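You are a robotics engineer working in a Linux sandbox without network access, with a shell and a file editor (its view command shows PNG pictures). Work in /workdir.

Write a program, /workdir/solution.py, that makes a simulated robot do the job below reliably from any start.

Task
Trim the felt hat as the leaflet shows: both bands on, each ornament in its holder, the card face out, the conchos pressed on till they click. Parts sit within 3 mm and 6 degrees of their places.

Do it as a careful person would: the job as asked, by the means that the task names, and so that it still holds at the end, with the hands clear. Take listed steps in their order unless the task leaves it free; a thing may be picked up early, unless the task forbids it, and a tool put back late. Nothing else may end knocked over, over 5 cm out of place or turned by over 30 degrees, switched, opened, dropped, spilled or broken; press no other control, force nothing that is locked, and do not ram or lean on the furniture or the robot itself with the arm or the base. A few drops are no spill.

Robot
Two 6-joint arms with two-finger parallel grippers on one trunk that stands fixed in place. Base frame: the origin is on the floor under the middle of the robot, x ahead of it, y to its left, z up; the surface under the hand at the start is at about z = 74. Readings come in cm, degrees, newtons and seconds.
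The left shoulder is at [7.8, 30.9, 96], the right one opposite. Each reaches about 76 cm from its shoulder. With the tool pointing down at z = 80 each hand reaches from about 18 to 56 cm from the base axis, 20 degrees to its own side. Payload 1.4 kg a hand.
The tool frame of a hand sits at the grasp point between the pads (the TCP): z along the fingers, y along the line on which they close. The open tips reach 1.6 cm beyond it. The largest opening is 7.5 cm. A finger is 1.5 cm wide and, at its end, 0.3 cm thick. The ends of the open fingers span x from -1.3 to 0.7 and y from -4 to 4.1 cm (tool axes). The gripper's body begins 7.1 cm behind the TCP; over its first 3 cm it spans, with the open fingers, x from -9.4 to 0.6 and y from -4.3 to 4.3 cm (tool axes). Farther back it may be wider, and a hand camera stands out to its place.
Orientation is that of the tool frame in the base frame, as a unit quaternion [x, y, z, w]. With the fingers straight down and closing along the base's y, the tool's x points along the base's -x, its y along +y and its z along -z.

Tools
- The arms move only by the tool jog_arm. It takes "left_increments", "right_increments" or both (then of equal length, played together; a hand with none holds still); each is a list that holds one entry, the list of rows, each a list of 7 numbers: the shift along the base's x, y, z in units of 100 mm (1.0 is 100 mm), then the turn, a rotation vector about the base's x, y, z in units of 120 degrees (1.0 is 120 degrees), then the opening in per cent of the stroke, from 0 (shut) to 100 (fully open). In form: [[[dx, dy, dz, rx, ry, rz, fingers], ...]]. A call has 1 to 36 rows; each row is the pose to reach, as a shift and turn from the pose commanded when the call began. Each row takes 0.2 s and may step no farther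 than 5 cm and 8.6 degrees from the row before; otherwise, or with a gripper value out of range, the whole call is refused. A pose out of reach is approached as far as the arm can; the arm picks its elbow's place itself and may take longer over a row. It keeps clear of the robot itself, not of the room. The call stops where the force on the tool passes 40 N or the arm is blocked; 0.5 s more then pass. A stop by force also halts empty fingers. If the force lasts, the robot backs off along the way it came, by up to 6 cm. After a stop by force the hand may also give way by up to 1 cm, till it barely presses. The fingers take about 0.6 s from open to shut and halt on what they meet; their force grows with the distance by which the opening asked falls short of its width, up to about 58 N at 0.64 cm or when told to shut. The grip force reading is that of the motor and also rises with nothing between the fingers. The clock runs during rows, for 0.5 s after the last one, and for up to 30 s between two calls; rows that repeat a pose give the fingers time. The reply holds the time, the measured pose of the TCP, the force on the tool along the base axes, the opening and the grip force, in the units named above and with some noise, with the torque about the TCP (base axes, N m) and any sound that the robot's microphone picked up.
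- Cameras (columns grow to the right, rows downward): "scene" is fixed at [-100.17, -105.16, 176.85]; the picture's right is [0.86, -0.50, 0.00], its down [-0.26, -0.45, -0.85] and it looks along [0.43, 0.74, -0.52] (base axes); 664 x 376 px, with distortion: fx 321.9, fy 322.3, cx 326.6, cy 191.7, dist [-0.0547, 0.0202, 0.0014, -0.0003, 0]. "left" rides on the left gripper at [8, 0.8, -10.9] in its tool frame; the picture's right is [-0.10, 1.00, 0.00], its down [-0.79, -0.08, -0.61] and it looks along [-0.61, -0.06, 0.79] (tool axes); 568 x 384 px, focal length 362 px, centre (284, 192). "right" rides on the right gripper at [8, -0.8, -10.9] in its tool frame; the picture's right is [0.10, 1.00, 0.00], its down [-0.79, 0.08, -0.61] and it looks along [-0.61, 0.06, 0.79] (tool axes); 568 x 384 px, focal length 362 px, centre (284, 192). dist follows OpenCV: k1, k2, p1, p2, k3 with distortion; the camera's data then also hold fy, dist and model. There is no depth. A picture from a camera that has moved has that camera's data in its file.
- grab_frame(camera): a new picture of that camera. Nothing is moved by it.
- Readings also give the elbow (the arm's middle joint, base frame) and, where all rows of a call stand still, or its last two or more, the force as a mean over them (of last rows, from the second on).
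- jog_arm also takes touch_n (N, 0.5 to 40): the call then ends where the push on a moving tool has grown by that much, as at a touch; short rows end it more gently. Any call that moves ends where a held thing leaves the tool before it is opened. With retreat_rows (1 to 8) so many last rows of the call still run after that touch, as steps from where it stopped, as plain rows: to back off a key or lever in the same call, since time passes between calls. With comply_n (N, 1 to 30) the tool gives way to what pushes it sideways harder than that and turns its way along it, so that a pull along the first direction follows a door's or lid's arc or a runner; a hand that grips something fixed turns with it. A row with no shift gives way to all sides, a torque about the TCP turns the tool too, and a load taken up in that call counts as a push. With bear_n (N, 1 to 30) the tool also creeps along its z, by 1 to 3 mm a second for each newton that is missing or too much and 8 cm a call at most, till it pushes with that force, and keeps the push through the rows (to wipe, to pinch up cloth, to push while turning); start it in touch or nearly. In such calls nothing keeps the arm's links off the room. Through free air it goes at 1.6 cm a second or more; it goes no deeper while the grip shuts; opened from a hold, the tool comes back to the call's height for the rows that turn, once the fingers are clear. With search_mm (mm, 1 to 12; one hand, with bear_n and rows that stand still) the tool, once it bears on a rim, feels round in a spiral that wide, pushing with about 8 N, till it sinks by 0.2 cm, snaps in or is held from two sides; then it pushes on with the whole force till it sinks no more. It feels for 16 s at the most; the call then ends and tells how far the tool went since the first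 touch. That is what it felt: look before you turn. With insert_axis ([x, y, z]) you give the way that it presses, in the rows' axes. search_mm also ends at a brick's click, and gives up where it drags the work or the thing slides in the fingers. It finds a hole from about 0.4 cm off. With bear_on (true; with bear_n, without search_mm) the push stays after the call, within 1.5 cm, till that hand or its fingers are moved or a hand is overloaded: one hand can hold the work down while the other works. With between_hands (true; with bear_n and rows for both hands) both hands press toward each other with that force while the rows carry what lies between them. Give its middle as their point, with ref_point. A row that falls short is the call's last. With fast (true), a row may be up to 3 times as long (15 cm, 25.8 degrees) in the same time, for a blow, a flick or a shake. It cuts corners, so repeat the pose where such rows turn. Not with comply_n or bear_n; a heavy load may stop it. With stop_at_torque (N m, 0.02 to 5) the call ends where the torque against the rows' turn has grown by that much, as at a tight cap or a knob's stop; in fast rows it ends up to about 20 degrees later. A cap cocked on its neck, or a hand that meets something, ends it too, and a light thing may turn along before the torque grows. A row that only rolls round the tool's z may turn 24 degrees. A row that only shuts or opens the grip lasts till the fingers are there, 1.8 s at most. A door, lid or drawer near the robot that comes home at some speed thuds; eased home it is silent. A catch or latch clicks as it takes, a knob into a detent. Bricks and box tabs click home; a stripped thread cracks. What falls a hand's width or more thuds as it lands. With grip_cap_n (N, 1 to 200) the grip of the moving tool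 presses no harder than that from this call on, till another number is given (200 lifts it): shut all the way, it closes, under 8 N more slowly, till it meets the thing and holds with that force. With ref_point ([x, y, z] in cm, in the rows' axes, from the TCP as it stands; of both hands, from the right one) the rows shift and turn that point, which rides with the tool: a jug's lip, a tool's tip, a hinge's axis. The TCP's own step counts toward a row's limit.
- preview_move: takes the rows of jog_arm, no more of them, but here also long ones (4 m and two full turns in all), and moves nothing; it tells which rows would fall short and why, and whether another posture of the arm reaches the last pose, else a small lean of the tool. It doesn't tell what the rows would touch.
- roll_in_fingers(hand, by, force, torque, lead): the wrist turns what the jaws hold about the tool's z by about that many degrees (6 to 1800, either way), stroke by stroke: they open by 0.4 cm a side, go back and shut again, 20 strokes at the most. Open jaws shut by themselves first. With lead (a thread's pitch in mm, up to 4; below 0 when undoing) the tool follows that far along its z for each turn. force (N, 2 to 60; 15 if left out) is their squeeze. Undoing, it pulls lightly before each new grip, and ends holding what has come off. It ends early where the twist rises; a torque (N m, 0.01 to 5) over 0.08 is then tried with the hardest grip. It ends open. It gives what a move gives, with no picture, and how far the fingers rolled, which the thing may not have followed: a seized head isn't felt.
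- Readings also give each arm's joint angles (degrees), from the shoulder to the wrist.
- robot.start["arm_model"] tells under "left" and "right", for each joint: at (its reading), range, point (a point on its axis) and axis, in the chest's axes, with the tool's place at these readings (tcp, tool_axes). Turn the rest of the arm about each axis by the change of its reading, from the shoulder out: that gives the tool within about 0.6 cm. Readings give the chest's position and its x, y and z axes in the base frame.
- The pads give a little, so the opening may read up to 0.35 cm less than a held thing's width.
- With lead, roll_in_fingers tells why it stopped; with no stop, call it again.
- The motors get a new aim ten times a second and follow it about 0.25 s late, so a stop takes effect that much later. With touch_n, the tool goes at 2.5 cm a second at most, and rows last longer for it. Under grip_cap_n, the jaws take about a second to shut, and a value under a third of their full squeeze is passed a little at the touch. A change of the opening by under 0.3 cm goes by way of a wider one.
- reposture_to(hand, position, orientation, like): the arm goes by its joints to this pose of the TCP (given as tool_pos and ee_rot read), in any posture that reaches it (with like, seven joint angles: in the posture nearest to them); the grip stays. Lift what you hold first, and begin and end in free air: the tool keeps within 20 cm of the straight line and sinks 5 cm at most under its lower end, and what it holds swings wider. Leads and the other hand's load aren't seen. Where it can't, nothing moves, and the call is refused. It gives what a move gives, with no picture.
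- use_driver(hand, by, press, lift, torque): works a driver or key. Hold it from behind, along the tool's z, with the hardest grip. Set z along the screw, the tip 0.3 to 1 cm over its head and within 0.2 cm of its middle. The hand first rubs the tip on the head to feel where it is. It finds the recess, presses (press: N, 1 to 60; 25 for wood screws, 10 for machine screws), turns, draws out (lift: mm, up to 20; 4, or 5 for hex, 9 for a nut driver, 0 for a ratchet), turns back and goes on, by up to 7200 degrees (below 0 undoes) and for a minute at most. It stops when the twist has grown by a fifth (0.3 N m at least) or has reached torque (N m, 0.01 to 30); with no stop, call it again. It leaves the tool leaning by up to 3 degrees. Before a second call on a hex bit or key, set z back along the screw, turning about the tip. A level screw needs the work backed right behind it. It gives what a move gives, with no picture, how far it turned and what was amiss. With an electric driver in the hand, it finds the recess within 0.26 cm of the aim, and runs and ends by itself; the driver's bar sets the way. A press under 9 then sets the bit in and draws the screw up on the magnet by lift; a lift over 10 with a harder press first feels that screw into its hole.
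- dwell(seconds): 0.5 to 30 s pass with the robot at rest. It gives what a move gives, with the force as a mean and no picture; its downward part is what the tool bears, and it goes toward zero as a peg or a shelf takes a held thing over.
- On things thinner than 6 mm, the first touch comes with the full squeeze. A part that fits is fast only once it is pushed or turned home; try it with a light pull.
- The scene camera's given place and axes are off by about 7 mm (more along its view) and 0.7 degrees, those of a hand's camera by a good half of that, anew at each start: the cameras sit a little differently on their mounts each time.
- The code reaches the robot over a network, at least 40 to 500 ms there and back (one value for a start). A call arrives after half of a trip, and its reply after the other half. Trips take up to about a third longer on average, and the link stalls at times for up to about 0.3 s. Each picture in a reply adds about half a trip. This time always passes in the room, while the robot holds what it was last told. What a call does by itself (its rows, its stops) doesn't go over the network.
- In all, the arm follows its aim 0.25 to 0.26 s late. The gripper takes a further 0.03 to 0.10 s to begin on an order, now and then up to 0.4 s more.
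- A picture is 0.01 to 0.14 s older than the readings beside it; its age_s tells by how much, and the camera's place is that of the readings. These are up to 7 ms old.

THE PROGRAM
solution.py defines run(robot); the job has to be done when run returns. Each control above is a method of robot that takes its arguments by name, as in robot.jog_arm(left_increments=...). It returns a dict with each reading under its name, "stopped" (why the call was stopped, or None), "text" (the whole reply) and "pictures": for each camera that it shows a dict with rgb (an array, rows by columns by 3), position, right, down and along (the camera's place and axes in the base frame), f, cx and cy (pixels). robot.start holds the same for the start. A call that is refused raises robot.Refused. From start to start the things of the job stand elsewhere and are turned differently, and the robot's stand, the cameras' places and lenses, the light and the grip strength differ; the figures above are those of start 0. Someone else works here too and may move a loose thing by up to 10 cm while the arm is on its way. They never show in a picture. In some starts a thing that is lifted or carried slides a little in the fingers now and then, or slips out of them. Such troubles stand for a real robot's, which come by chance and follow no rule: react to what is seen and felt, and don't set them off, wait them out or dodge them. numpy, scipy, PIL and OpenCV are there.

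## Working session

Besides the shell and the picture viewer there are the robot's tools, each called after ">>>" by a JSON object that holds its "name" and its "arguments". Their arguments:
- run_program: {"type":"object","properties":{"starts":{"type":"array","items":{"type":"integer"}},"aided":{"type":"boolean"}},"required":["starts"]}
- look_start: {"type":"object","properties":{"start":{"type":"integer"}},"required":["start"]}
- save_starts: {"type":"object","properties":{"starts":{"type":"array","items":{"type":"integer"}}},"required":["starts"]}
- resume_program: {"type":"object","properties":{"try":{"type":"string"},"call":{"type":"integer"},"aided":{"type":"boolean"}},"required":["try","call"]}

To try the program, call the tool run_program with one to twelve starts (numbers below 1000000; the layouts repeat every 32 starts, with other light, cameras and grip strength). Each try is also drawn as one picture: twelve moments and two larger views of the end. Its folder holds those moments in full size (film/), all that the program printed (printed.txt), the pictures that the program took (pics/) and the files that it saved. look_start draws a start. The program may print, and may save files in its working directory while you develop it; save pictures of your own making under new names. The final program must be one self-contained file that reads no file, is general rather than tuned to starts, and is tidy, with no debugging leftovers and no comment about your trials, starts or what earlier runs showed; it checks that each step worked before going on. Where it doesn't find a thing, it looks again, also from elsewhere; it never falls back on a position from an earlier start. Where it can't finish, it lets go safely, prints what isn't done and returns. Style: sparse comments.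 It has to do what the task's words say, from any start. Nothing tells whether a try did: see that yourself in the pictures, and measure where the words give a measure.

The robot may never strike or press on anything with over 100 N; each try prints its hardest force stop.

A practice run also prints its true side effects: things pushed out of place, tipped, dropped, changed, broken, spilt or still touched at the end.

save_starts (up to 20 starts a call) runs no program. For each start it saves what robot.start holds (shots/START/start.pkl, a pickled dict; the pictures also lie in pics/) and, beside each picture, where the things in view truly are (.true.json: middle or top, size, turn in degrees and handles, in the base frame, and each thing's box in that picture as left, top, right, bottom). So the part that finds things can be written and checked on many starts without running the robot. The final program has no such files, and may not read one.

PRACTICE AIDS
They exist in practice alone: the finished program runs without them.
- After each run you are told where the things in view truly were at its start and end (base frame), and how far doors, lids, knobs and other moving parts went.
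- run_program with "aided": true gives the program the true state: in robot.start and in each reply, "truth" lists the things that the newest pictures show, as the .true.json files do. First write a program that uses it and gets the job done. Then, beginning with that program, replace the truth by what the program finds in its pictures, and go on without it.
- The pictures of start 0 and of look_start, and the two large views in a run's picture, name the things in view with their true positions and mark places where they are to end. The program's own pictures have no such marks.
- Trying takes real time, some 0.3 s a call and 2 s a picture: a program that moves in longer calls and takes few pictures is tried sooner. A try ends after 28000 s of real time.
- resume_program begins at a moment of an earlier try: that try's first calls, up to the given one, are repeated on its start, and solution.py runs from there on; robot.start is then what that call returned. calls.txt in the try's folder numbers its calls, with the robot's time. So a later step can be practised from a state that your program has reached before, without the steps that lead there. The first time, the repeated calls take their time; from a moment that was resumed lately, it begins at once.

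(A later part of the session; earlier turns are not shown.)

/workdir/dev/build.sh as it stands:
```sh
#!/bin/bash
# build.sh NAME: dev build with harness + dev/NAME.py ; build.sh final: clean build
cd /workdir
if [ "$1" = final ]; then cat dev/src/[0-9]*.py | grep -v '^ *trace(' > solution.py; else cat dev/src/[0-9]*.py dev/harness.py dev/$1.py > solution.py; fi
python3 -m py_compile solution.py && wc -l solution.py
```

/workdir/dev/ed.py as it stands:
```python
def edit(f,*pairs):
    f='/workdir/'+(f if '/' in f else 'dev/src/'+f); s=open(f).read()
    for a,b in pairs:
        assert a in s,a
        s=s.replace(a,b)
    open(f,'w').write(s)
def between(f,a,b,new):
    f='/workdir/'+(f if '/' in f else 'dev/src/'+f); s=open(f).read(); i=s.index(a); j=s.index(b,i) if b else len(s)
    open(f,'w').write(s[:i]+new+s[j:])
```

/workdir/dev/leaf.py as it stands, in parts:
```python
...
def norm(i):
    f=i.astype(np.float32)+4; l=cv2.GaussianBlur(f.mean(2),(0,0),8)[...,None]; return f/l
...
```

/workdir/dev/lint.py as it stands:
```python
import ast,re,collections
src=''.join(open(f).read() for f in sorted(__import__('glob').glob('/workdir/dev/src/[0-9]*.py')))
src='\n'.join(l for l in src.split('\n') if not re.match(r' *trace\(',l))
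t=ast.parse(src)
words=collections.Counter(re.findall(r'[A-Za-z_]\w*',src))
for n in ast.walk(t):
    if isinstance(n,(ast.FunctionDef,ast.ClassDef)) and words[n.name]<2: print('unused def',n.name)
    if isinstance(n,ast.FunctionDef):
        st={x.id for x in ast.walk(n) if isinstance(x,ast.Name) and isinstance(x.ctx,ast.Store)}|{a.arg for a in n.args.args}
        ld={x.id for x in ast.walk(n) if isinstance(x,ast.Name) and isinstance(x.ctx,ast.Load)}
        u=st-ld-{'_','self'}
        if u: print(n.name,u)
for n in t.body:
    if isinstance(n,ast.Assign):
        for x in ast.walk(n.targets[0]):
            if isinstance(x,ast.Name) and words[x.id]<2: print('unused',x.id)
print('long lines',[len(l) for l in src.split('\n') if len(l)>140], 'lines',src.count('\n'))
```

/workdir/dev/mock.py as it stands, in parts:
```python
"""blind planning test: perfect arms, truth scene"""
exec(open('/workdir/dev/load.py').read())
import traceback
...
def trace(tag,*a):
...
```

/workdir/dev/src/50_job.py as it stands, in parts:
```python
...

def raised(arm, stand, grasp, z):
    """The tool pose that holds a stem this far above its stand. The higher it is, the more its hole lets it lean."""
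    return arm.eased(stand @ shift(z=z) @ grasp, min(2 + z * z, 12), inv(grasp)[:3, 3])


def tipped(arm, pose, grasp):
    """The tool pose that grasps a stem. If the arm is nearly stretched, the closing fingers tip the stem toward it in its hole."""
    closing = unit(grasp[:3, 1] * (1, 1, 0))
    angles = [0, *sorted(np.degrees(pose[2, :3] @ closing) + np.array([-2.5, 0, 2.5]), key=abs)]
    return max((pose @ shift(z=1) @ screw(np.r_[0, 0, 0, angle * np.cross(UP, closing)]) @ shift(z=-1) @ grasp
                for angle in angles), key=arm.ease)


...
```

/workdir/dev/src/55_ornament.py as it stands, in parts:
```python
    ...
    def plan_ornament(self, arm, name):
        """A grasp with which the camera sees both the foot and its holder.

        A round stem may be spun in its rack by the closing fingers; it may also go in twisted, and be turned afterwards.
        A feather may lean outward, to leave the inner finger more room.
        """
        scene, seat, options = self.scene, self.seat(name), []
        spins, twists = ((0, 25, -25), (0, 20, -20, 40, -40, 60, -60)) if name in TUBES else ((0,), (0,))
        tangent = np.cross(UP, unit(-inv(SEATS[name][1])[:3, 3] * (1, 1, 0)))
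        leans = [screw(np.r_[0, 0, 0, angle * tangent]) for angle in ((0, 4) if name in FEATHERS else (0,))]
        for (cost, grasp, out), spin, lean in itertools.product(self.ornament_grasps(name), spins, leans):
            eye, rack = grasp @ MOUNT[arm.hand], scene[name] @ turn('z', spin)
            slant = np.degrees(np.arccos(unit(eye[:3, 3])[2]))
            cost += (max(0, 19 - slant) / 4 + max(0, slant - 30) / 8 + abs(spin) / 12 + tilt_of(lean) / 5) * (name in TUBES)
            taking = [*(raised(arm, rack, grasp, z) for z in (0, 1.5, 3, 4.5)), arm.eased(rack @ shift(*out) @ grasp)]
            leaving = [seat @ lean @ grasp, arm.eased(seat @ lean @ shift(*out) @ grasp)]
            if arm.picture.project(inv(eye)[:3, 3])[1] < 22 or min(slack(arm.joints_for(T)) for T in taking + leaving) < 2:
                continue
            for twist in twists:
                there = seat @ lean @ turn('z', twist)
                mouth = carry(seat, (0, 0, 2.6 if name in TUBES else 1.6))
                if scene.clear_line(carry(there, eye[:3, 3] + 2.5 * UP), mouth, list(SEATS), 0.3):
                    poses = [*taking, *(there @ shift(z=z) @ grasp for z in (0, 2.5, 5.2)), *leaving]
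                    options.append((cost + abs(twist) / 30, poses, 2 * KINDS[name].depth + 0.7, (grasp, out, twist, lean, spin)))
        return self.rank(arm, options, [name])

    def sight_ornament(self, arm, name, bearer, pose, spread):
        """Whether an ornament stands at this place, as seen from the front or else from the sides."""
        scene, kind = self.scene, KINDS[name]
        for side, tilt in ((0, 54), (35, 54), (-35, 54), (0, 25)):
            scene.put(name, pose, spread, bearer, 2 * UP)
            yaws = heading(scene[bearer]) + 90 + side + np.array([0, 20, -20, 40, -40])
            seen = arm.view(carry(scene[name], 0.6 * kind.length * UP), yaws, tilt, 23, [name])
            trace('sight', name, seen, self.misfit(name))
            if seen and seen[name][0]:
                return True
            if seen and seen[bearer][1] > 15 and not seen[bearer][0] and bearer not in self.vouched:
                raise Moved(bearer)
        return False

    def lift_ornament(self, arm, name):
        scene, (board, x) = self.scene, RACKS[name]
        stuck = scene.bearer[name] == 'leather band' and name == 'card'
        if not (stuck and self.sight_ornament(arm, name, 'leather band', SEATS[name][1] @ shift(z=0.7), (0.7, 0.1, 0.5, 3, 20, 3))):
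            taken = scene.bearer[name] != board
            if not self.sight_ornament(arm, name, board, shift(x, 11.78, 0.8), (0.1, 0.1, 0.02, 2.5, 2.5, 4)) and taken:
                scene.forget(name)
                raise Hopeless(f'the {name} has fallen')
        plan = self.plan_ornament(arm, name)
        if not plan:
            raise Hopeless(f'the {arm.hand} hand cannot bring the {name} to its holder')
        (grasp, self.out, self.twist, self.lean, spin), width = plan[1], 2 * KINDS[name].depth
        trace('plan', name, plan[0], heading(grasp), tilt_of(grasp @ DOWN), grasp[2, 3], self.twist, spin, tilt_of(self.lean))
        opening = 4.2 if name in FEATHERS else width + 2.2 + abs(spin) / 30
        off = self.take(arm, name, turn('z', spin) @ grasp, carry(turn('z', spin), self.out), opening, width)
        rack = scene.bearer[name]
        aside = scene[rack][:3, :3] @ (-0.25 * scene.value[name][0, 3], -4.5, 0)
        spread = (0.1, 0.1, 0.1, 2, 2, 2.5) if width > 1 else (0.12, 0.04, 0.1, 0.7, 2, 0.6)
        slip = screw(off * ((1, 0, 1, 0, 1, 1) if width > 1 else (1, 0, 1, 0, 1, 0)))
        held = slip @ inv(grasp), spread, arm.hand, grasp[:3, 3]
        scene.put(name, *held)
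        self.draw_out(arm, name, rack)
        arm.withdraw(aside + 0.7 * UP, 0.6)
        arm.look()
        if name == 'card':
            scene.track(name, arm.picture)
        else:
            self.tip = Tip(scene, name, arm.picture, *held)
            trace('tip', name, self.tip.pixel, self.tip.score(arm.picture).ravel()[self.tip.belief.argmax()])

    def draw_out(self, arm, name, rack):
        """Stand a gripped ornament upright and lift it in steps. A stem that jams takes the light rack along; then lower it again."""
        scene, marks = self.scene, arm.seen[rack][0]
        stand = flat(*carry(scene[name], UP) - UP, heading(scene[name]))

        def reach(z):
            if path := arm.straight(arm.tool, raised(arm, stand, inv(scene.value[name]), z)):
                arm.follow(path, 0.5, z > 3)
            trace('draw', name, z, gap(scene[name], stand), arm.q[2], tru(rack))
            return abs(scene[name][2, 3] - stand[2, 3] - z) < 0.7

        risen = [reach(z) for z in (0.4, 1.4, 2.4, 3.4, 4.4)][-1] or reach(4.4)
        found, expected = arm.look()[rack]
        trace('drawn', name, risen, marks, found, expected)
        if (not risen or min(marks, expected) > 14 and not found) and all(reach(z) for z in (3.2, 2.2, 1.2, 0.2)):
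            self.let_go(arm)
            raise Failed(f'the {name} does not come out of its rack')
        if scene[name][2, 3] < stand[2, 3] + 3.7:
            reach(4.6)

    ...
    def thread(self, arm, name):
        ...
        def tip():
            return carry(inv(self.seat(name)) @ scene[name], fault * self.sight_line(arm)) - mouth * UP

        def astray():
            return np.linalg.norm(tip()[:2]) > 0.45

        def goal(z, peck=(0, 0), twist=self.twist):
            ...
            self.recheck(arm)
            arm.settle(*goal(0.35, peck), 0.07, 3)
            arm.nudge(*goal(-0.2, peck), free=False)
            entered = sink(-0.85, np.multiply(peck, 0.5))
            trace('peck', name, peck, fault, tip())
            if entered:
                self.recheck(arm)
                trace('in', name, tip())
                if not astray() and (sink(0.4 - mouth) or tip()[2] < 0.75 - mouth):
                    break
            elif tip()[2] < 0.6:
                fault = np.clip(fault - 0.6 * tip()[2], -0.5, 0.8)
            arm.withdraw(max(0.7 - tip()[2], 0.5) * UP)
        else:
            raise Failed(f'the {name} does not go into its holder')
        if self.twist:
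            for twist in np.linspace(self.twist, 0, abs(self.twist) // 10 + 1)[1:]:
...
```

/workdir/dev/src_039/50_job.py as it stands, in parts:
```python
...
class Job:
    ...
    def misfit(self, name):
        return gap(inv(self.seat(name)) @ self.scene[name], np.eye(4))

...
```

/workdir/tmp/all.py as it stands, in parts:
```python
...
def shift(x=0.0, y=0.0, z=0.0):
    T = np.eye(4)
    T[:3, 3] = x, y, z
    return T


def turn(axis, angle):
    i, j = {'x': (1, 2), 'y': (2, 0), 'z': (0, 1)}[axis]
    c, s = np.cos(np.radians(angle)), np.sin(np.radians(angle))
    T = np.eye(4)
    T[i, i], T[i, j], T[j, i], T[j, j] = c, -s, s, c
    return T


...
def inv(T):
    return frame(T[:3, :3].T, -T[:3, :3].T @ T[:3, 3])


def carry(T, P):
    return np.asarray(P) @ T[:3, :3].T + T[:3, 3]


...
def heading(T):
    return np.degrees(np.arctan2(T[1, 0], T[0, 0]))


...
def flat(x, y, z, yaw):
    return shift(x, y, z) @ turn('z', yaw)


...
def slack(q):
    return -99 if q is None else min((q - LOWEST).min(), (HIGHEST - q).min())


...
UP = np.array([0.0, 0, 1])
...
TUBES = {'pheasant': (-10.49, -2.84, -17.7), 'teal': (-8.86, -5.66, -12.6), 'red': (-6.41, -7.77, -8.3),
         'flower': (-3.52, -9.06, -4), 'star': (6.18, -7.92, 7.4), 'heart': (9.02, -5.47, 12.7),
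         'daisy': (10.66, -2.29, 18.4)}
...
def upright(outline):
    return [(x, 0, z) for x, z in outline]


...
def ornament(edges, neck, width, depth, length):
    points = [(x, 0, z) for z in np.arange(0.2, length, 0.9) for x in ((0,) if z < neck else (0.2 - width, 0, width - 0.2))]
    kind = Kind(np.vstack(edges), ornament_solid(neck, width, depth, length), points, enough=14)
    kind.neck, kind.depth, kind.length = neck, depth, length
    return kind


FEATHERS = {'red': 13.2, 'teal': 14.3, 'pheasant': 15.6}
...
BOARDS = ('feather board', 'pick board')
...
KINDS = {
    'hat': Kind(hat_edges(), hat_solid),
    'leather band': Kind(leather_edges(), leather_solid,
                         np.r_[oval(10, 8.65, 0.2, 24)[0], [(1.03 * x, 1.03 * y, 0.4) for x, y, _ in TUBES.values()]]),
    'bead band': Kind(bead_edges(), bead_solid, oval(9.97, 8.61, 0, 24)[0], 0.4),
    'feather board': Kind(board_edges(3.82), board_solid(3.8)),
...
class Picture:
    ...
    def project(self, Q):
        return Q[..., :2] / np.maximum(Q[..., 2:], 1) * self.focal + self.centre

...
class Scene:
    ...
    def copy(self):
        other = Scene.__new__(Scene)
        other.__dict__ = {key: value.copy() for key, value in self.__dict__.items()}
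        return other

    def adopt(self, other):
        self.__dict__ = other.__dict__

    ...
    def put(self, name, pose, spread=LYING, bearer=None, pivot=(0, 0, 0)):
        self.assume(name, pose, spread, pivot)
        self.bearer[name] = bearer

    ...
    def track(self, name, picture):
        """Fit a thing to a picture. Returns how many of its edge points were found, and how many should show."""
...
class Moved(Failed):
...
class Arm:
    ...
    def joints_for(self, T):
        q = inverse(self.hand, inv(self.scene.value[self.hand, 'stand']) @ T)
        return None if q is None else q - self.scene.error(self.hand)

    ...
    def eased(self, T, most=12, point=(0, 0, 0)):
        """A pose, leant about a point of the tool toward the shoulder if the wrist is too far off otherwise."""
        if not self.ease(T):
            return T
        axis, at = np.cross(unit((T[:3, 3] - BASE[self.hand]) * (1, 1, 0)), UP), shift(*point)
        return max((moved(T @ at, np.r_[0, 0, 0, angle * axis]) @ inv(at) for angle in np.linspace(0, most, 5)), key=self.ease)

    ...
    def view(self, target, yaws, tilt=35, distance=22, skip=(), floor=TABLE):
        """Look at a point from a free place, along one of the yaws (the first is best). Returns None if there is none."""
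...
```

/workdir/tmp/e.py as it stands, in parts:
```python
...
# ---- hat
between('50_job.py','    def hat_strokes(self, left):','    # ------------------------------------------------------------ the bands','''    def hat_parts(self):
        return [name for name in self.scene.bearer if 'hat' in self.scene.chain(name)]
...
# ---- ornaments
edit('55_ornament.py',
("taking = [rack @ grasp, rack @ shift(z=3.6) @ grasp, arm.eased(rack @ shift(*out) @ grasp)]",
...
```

View /workdir/tmp/a.png

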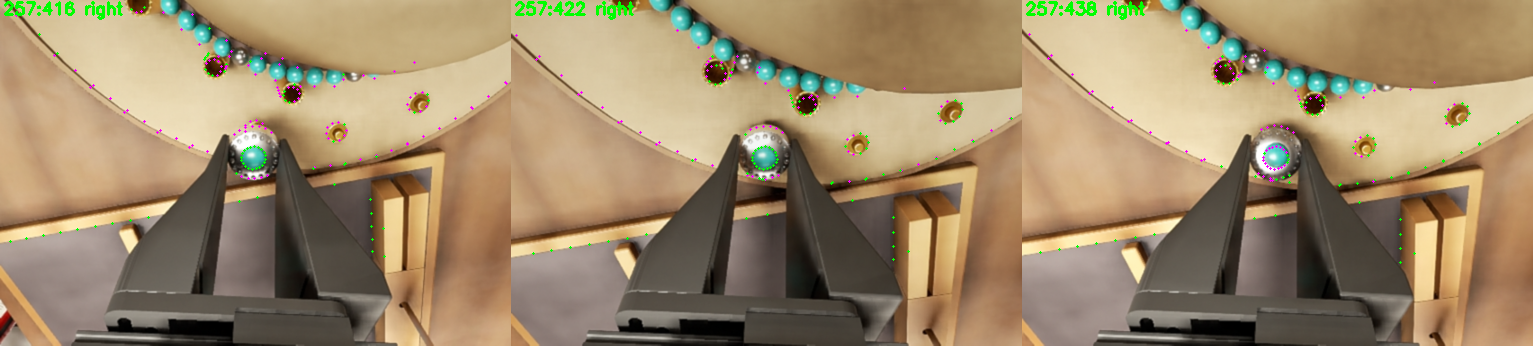

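```bash
cd /workdir; export OMP_NUM_THREADS=1; python3 - <<'E'
import sys; sys.path.insert(0,'/workdir/dev')
from ed import *
O='55_ornament.py'
edit(O,('''            taking = [*(raised(arm, rack, grasp, z) for z in (0, 1.5, 3, 4.5)), arm.eased(rack @ shift(*out) @ grasp)]
            leaving = [seat @ lean @ grasp, arm.eased(seat @ lean @ shift(*out) @ grasp)]
            if arm.picture.project(inv(eye)[:3, 3])[1] < 22 or min(slack(arm.joints_for(T)) for T in taking + leaving) < 2:
                continue
''','''            first = rack @ grasp if name == 'flower' else tipped(arm, rack, grasp)
            if arm.picture.project(inv(eye)[:3, 3])[1] < 22 or slack(arm.joints_for(first)) < 2:
                continue
            taking = [first, arm.eased(rack @ shift(*out) @ grasp), *(raised(arm, upright(rack), grasp, z) for z in (1.5, 3, 4.5))]
            leaving = [seat @ lean @ grasp, arm.eased(seat @ lean @ shift(*out) @ grasp)]
            if min(slack(arm.joints_for(T)) for T in taking + leaving) < 2:
                continue
'''),
('''options.append((cost + abs(twist) / 30, poses, 2 * KINDS[name].depth + 0.7, (grasp, out, twist, lean, spin)))''',
 '''options.append((cost + abs(twist) / 30, poses, openings, (grasp, out, twist, lean, spin)))'''),
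('''        for (cost, grasp, out), spin, lean in itertools.product(''','''        openings = [gape(name)] * 2 + [2 * KINDS[name].depth + 0.7] * 8
        for (cost, grasp, out), spin, lean in itertools.product('''),
('''        opening = 4.2 if name in FEATHERS else width + 2.2 + abs(spin) / 30
''',''),("self.out), opening, width)","self.out), gape(name), width)"),
('''        scene, marks = self.scene, arm.seen[rack][0]
        stand = flat(*carry(scene[name], UP) - UP, heading(scene[name]))
''','''        scene, marks, stand = self.scene, arm.seen[rack][0], upright(self.scene[name])
'''),
('''        def astray():
            return np.linalg.norm(tip()[:2]) > 0.45
''','''        def astray(limit=0.45):
            return np.linalg.norm(tip()[:2]) > limit
'''),("if not astray() and (sink","if not astray(0.3 + 0.01 * k) and (sink"))
between(O,'    def sight_ornament','    def lift_ornament','''    def sight_ornament(self, arm, name, bearer, pose, spread):
        """Whether an ornament stands at this place, as seen from the front or else from the sides. In its rack it may have spun."""
        scene, pictures = self.scene, []
        spins = (0, 20, -20, 42, -42, 65, -65, 90) if name in TUBES and bearer in BOARDS else (0,)

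        def fit(spin):
            trial = scene.copy()
            trial.put(name, pose @ turn('z', spin), np.add(spread, (0, 0, 0, 0, 0, 6 * bool(spin))), bearer, 2 * UP)
            return sum(trial.track(name, picture)[0] for picture in pictures) * (0.9 if spin else 1), trial

        for side, tilt in ((0, 54), (35, 54), (-35, 54), (0, 25)):
            scene.put(name, pose, spread, bearer, 2 * UP)
            yaws = heading(scene[bearer]) + 90 + side + np.array([0, 20, -20, 40, -40])
            seen = arm.view(carry(scene[name], 0.6 * KINDS[name].length * UP), yaws, tilt, 23, [name])
            trace('sight', name, seen, self.misfit(name))
            if not seen:
                continue
            if seen[name][0] and (len(spins) == 1 or not (pictures or self.misses)):
                return True
            if not seen[name][0] and not seen[bearer][0] and seen[bearer][1] > 15 and bearer not in self.vouched:
                raise Moved(bearer)
            pictures.append(arm.picture)
            if len(pictures) > 1 or tilt == 25:
                found, trial = max(map(fit, spins), key=lambda result: result[0])
                if found:
                    scene.adopt(trial)
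                    return True
        return False

''')
edit('50_job.py',('''def raised(arm,''','''def upright(pose):
    """A stem's pose, set straight in its hole."""
    return flat(*carry(pose, UP) - UP, heading(pose))


def gape(name):
    """How wide the fingers open round an ornament."""
    return 5.5 if name in FEATHERS else 2.6 if name == 'card' else 4.2


def raised(arm,'''))
E
(timeout 570 python3 dev/mock.py "[1,22,24,26,25,27,29,12,13,14,15,7,20,21,0,2]" > tmp/m2a.txt 2>&1 &) ; timeout 570 python3 dev/mock.py "[3,4,6,8,9,10,11,16,17,18,19,23,28,30,31,5]" > tmp/m2b.txt 2>&1; cat tmp/m2a.txt tmp/m2b.txt | cut -c1-700
```

```text
1 clock 1063 cpu 35 | leat l 0.9, bead r 0.8, card 2.3, FAILED concho 1: a concho is out of reach, DRAG c2 l 8.3 [-11.   0.] t54(90, 18, (54, 24.3)), c2 l 6.2 t38, relay 0.0, DRAG c3 l 2.3 [-8.  2.] t42(90, 0, (42, 18.900000000000002)), c3 l 3.1 t38, relay 0.8, star 0.6, heart 0.0, daisy 0.6, flower 0.4, red 0.9, teal 1.1, pheasant 1.6, DRAG c1 l 5.9 [ 1. -3.] t-12(90, 10, (-12, -12)), c1 l 1.6 t20, relay 0.8
22 clock 714 cpu 8 | leat r 0.5, bead r 0.8, card 3.0(y-0 t15 z5.2 tw0 sp0 l0), star 4.2(y180 t20 z7.0 tw0 sp0 l0), heart 0.5, daisy 2.1, flower 1.4, red 1.3, teal 3.4(y180 t15 z10.8 tw0 sp0 l4), pheasant 2.0
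24 clock 1036 cpu 14 | leat r 0.2, bead r 0.8, card 3.1(y-0 t15 z5.2 tw0 sp0 l0), c1 l 4.6 t38, relay 0.8, c2 l 3.8 t38, relay 0.0, c3 l 8.5 t38, relay 0.0, star 4.2(y180 t20 z7.0 tw0 sp0 l0), heart 0.4, daisy 2.1, pushhat r [-3.  3.], flower 0.6, red 1.4, teal 2.6, pheasant 1.4
26 clock 894 cpu 11 | leat r 0.5, bead r 0.8, card 2.7, c1 l 0.0 t0, relay 0.8, c2 l 0.0 t0, relay 0.0, star 2.8, heart 0.3, daisy 1.2, flower 1.4, red 1.4, teal 2.0, pheasant 2.0
25 clock 920 cpu 16 | leat r 0.9, bead r 0.8, card 2.9, c1 r 0.8 t10, DRAG c2 l 1.7 [-6.  0.] t42(-90, 0, (42, 31.5)), c2 l 5.4 t38, relay 0.0, c3 r 0.0 t0, star 3.9(y180 t20 z7.0 tw0 sp0 l0), heart 0.5, daisy 1.7, flower 1.2, red 2.2, teal 1.4, pheasant 1.7
27 clock 899 cpu 11 | leat r 0.0, bead r 0.8, card 3.5(y-0 t5 z5.2 tw0 sp0 l0), c1 l 2.5 t30, relay 0.8, c2 l 6.4 t20, relay 0.3, star 1.5, heart 0.0, daisy 0.8, flower 2.4, red 1.2, teal 1.9, pheasant 3.4(y-0 t5 z10.1 tw0 sp0 l0)
29 clock 863 cpu 13 | leat l 0.5, bead r 1.3, card 2.3, c1 l 0.0 t0, relay 1.5, c2 l 0.0 t0, relay 0.6, star 2.2, heart 0.3, daisy 0.1, flower 0.4, red 0.0, teal 0.1, pheasant 0.1
12 clock 930 cpu 15 | leat l 0.9, bead r 0.8, card 2.3, c1 l 0.9 t0, relay 0.8, c2 r 0.0 t0, c3 l 2.7 t30, relay 0.8, star 0.6, heart 0.0, daisy 0.5, flower 0.4, red 1.2, teal 1.1, pheasant 1.2
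13 clock 913 cpu 13 | leat l 0.6, bead r 0.8, card 2.3, c1 l 2.2 t20, relay 0.9, c2 r 0.0 t0, c3 l 0.0 t0, relay 0.5, star 0.5, heart 0.0, daisy 0.5, flower 0.4, red 0.2, teal 0.4, pheasant 1.2
14 clock 966 cpu 17 | leat r 0.9, bead r 0.8, card 3.4(y-0 t5 z5.2 tw0 sp0 l0), c1 l 3.0 t38, relay 2.4, c2 l 2.5 t20, relay 0.7, c3 l 1.6 t20, relay 0.6, star 1.4, heart 0.9, daisy 0.2, flower 0.7, red 0.2, teal 0.1, pheasant 0.1
15 clock 978 cpu 15 | leat r 0.0, bead r 0.8, card 2.9, c1 l 0.0 t0, relay 0.8, c2 l 7.2 t38, relay 0.0, c3 l 3.8 t38, relay 0.0, star 0.4, heart 0.0, daisy 0.7, flower 0.4, red 0.4, teal 1.0, pheasant 1.2
7 clock 948 cpu 15 | leat r 0.8, bead r 0.8, card 3.0(y-0 t15 z5.2 tw0 sp0 l0), c1 l 0.0 t0, relay 1.5, c2 l 1.0 t10, relay 0.3, c3 l 1.9 t20, relay 0.7, star 0.7, heart 0.2, daisy 0.1, flower 0.4, red 0.0, teal 0.1, pheasant 0.1
20 clock 1100 cpu 14 | twist -65 [[126.0, -90.0, 15.0, 30.0], [-54.0, 90.0, 15.0, 0.0]], twist -21 [[210.0, -90.0, 15.0, 0.0], [30.0, 90.0, 15.0, 15.0]], leat r 0.0, bead r 0.8, card 3.5(y-0 t5 z5.2 tw0 sp0 l0), c1 l 0.1 t0, relay 0.8, c2 r 3.4 t38, relay 1.0, c3 r 0.3 t0, star 6.0(y180 t30 z7.0 tw0 sp0 l0), heart 0.9, daisy 4.6(y180 t15 z6.9 tw20 sp0 l0), pushhat r [-2.  4.], flower 1.1, red 1.4, teal 7.8(y180 t20 z8.8 tw0 sp25 l0), pheasant 1.5
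21 clock 1114 cpu 18 | twist 48 [[288.0, -90.0, 15.0, 0.0], [108.0, 90.0, 15.0, 30.0]], twist 44 [[182.0, -90.0, 15.0, 30.0], [2.0, 90.0, 15.0, 0.0]], leat l 0.8, bead r 0.8, card 2.3, c1 l 0.0 t0, relay 0.8, c2 l 8.5 t38, relay 0.0, c3 l 2.6 t20, relay 0.0, star 0.5, heart 0.3, daisy 0.6, flower 0.4, red 0.5, teal 0.7, pheasant 1.4
0 clock 1214 cpu 19 | twist -48 [[44.0, -90.0, 22.0, 0.0], [-136.0, 90.0, 15.0, 0.0]], twist -48 [[72.0, -90.0, 15.0, 15.0], [-108.0, 90.0, 15.0, 0.0]], twist -65 [[148.0, -90.0, 15.0, 15.0], [-32.0, 90.0, 15.0, 0.0]], twist -19 [[210.0, -90.0, 15.0, 0.0], [30.0, 90.0, 15.0, 0.0]], leat r 0.0, bead r 0.8, card 4.0(y-0 t5 z5.2 tw0 sp0 l0), c1 l 2.1 t0, relay 1.2, c2 l 3.4 t38, relay 0.0, c3 l 2.8 t30, relay 0.0, star 2.1, heart 0.4, daisy 0.6, flower 1.0, red 0.5, teal 0.9, pheasant 1.5
2 clock 947 cpu 16 | leat r 0.5, bead r 0.8, card 2.5, c1 l 0.0 t0, relay 0.8, c2 l 8.3 t38, relay 0.0, c3 l 0.0 t0, relay 0.0, star 0.0, heart 0.0, daisy 0.1, flower 0.4, red 0.1, teal 0.4, pheasant 0.4
3 clock 908 cpu 17 | leat r 0.0, bead r 0.8, card 3.9(y-0 t5 z5.2 tw0 sp0 l0), c1 l 0.0 t0, relay 1.9, c2 l 0.0 t0, relay 0.0, c3 r 0.5 t0, star 1.5, heart 0.9, daisy 0.1, flower 0.8, red 0.5, teal 0.2, pheasant 0.2
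4 clock 961 cpu 17 | leat l 0.6, bead r 0.8, card 2.7, c1 l 0.0 t0, relay 0.9, c2 l 0.0 t0, relay 0.0, c3 l 2.5 t30, relay 0.2, star 0.2, heart 0.0, daisy 0.1, flower 0.4, red 0.0, teal 0.1, pheasant 0.1
6 clock 932 cpu 23 | leat l 5.2, bead r 0.8, card 3.7(y-0 t0 z5.2 tw0 sp0 l0), c1 l 2.1 t20, relay 1.5, c2 r 2.5 t0, c3 l 3.0 t38, relay 0.2, FAILED concho 3: there is no free way, relay 0.9, star 1.1, heart 0.6, daisy 0.1, flower 0.8, red 0.4, teal 0.1, pheasant 0.3
8 clock 899 cpu 15 | leat l 0.3, bead r 0.8, card 2.3, c1 l 0.0 t0, relay 0.8, c2 l 0.0 t0, relay 0.0, c3 r 0.6 t0, star 0.3, heart 0.0, daisy 0.1, flower 0.4, red 0.0, teal 0.1, pheasant 0.1
9 clock 923 cpu 36 | leat r 1.2, bead r 0.8, card 3.1(y-0 t15 z5.2 tw0 sp0 l0), c1 l 0.0 t0, relay 0.9, c2 l 0.0 t0, relay 0.0, DRAG c3 r 8.5 [ 2. -2.] t26(90, -28, (26, 11.700000000000001)), c3 r 1.8 t20, star 0.3, heart 0.0, daisy 0.1, flower 0.4, red 0.0, teal 0.1, pheasant 0.1
10 clock 901 cpu 15 | leat r 0.9, bead r 0.8, card 3.2(y-0 t10 z5.2 tw0 sp0 l0), c1 l 0.0 t0, relay 1.4, c2 l 0.0 t0, relay 0.0, c3 r 3.7 t20, star 0.8, heart 0.4, daisy 0.1, flower 0.4, red 0.0, teal 0.1, pheasant 0.1
11 clock 1068 cpu 17 | twist -65 [[138.0, -90.0, 8.0, 0.0], [-42.0, 90.0, 15.0, 0.0]], twist -30 [[205.0, -90.0, 8.0, 0.0], [25.0, 90.0, 15.0, 0.0]], leat l 0.4, bead r 1.3, card 3.1(y-0 t15 z5.2 tw0 sp0 l0), c1 l 0.8 t0, relay 2.2, c2 l 0.0 t0, relay 0.8, c3 l 0.0 t0, relay 0.8, star 2.7, heart 0.6, daisy 0.1, flower 0.4, red 0.0, teal 0.1, pheasant 0.1
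16 clock 952 cpu 20 | leat l 0.9, bead r 0.8, card 2.9, c1 l 0.0 t0, relay 2.8, c2 l 1.6 t20, relay 2.6, c3 l 0.0 t0, relay 1.7, star 1.6, heart 0.0, daisy 0.1, flower 0.4, red 0.0, teal 0.1, pheasant 0.1
17 clock 924 cpu 15 | leat l 0.4, bead r 0.8, card 2.3, c1 l 0.0 t0, relay 0.8, c2 l 0.5 t0, relay 0.0, c3 r 0.0 t0, star 0.3, heart 0.0, daisy 0.1, flower 0.4, red 0.0, teal 0.1, pheasant 0.1
18 clock 944 cpu 13 | leat r 0.0, bead r 0.8, card 3.9(y-0 t10 z5.2 tw0 sp0 l0), c1 l 1.5 t10, relay 0.8, c2 l 0.0 t0, relay 0.0, c3 r 3.5 t20, star 1.5, heart 0.0, daisy 0.6, flower 2.7, red 1.3, teal 1.5, pheasant 2.6
19 clock 952 cpu 16 | leat r 0.5, bead r 0.8, card 2.5, c1 l 0.0 t0, relay 0.8, c2 l 0.0 t0, relay 0.0, c3 l 2.2 t20, relay 0.0, star 0.0, heart 0.0, daisy 0.1, flower 0.4, red 0.1, teal 0.3, pheasant 0.3
23 clock 925 cpu 15 | leat r 0.2, bead r 0.8, card 3.1(y-0 t15 z5.2 tw0 sp0 l0), c1 l 0.0 t0, relay 0.8, c2 l 0.0 t0, relay 0.0, c3 r 0.2 t0, star 0.4, heart 0.0, daisy 0.2, flower 0.4, red 0.2, teal 1.0, pheasant 0.6
28 clock 867 cpu 15 | leat r 0.0, bead r 0.8, card 3.7(y-0 t0 z5.2 tw0 sp0 l0), c1 l 0.0 t0, relay 1.5, c2 l 3.0 t38, relay 0.0, star 1.1, heart 0.6, daisy 0.1, flower 0.8, red 0.4, teal 0.1, pheasant 0.3
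30 clock 917 cpu 16 | leat r 0.9, bead r 0.8, card 2.3, c1 l 0.0 t0, relay 0.8, c2 l 0.0 t0, relay 0.0, c3 r 0.8 t10, star 0.0, heart 0.0, daisy 0.1, flower 0.4, red 0.2, teal 0.3, pheasant 0.6
31 clock 962 cpu 18 | leat l 1.1, bead r 0.8, card 3.4(y-0 t5 z5.2 tw0 sp0 l0), c1 l 0.9 t0, relay 1.8, c2 l 2.4 t30, relay 0.1, c3 l 2.9 t10, relay 0.0, star 1.2, heart 0.8, daisy 0.1, flower 0.7, red 0.2, teal 0.1, pheasant 0.1
5 clock 956 cpu 16 | leat l 1.0, bead r 0.8, card 3.1(y-0 t15 z5.2 tw0 sp0 l0), c1 l 0.0 t0, relay 1.2, c2 l 0.8 t10, relay 0.0, c3 l 0.3 t0, relay 0.0, star 0.5, heart 0.1, daisy 0.1, flower 0.4, red 0.0, teal 0.1, pheasant 0.1
```

```bash
cd /workdir; df -h . | tail -1; du -sh runs; python3 dev/lint.py; cp -r dev/src dev/src_043; dev/build.sh full
```

```text
/dev/vda        252G  4.1G   78G   5% /
2.4G	runs
unused def run
unused def __contains__
unused def __getitem__
long lines [] lines 2230
2356 solution.py
```

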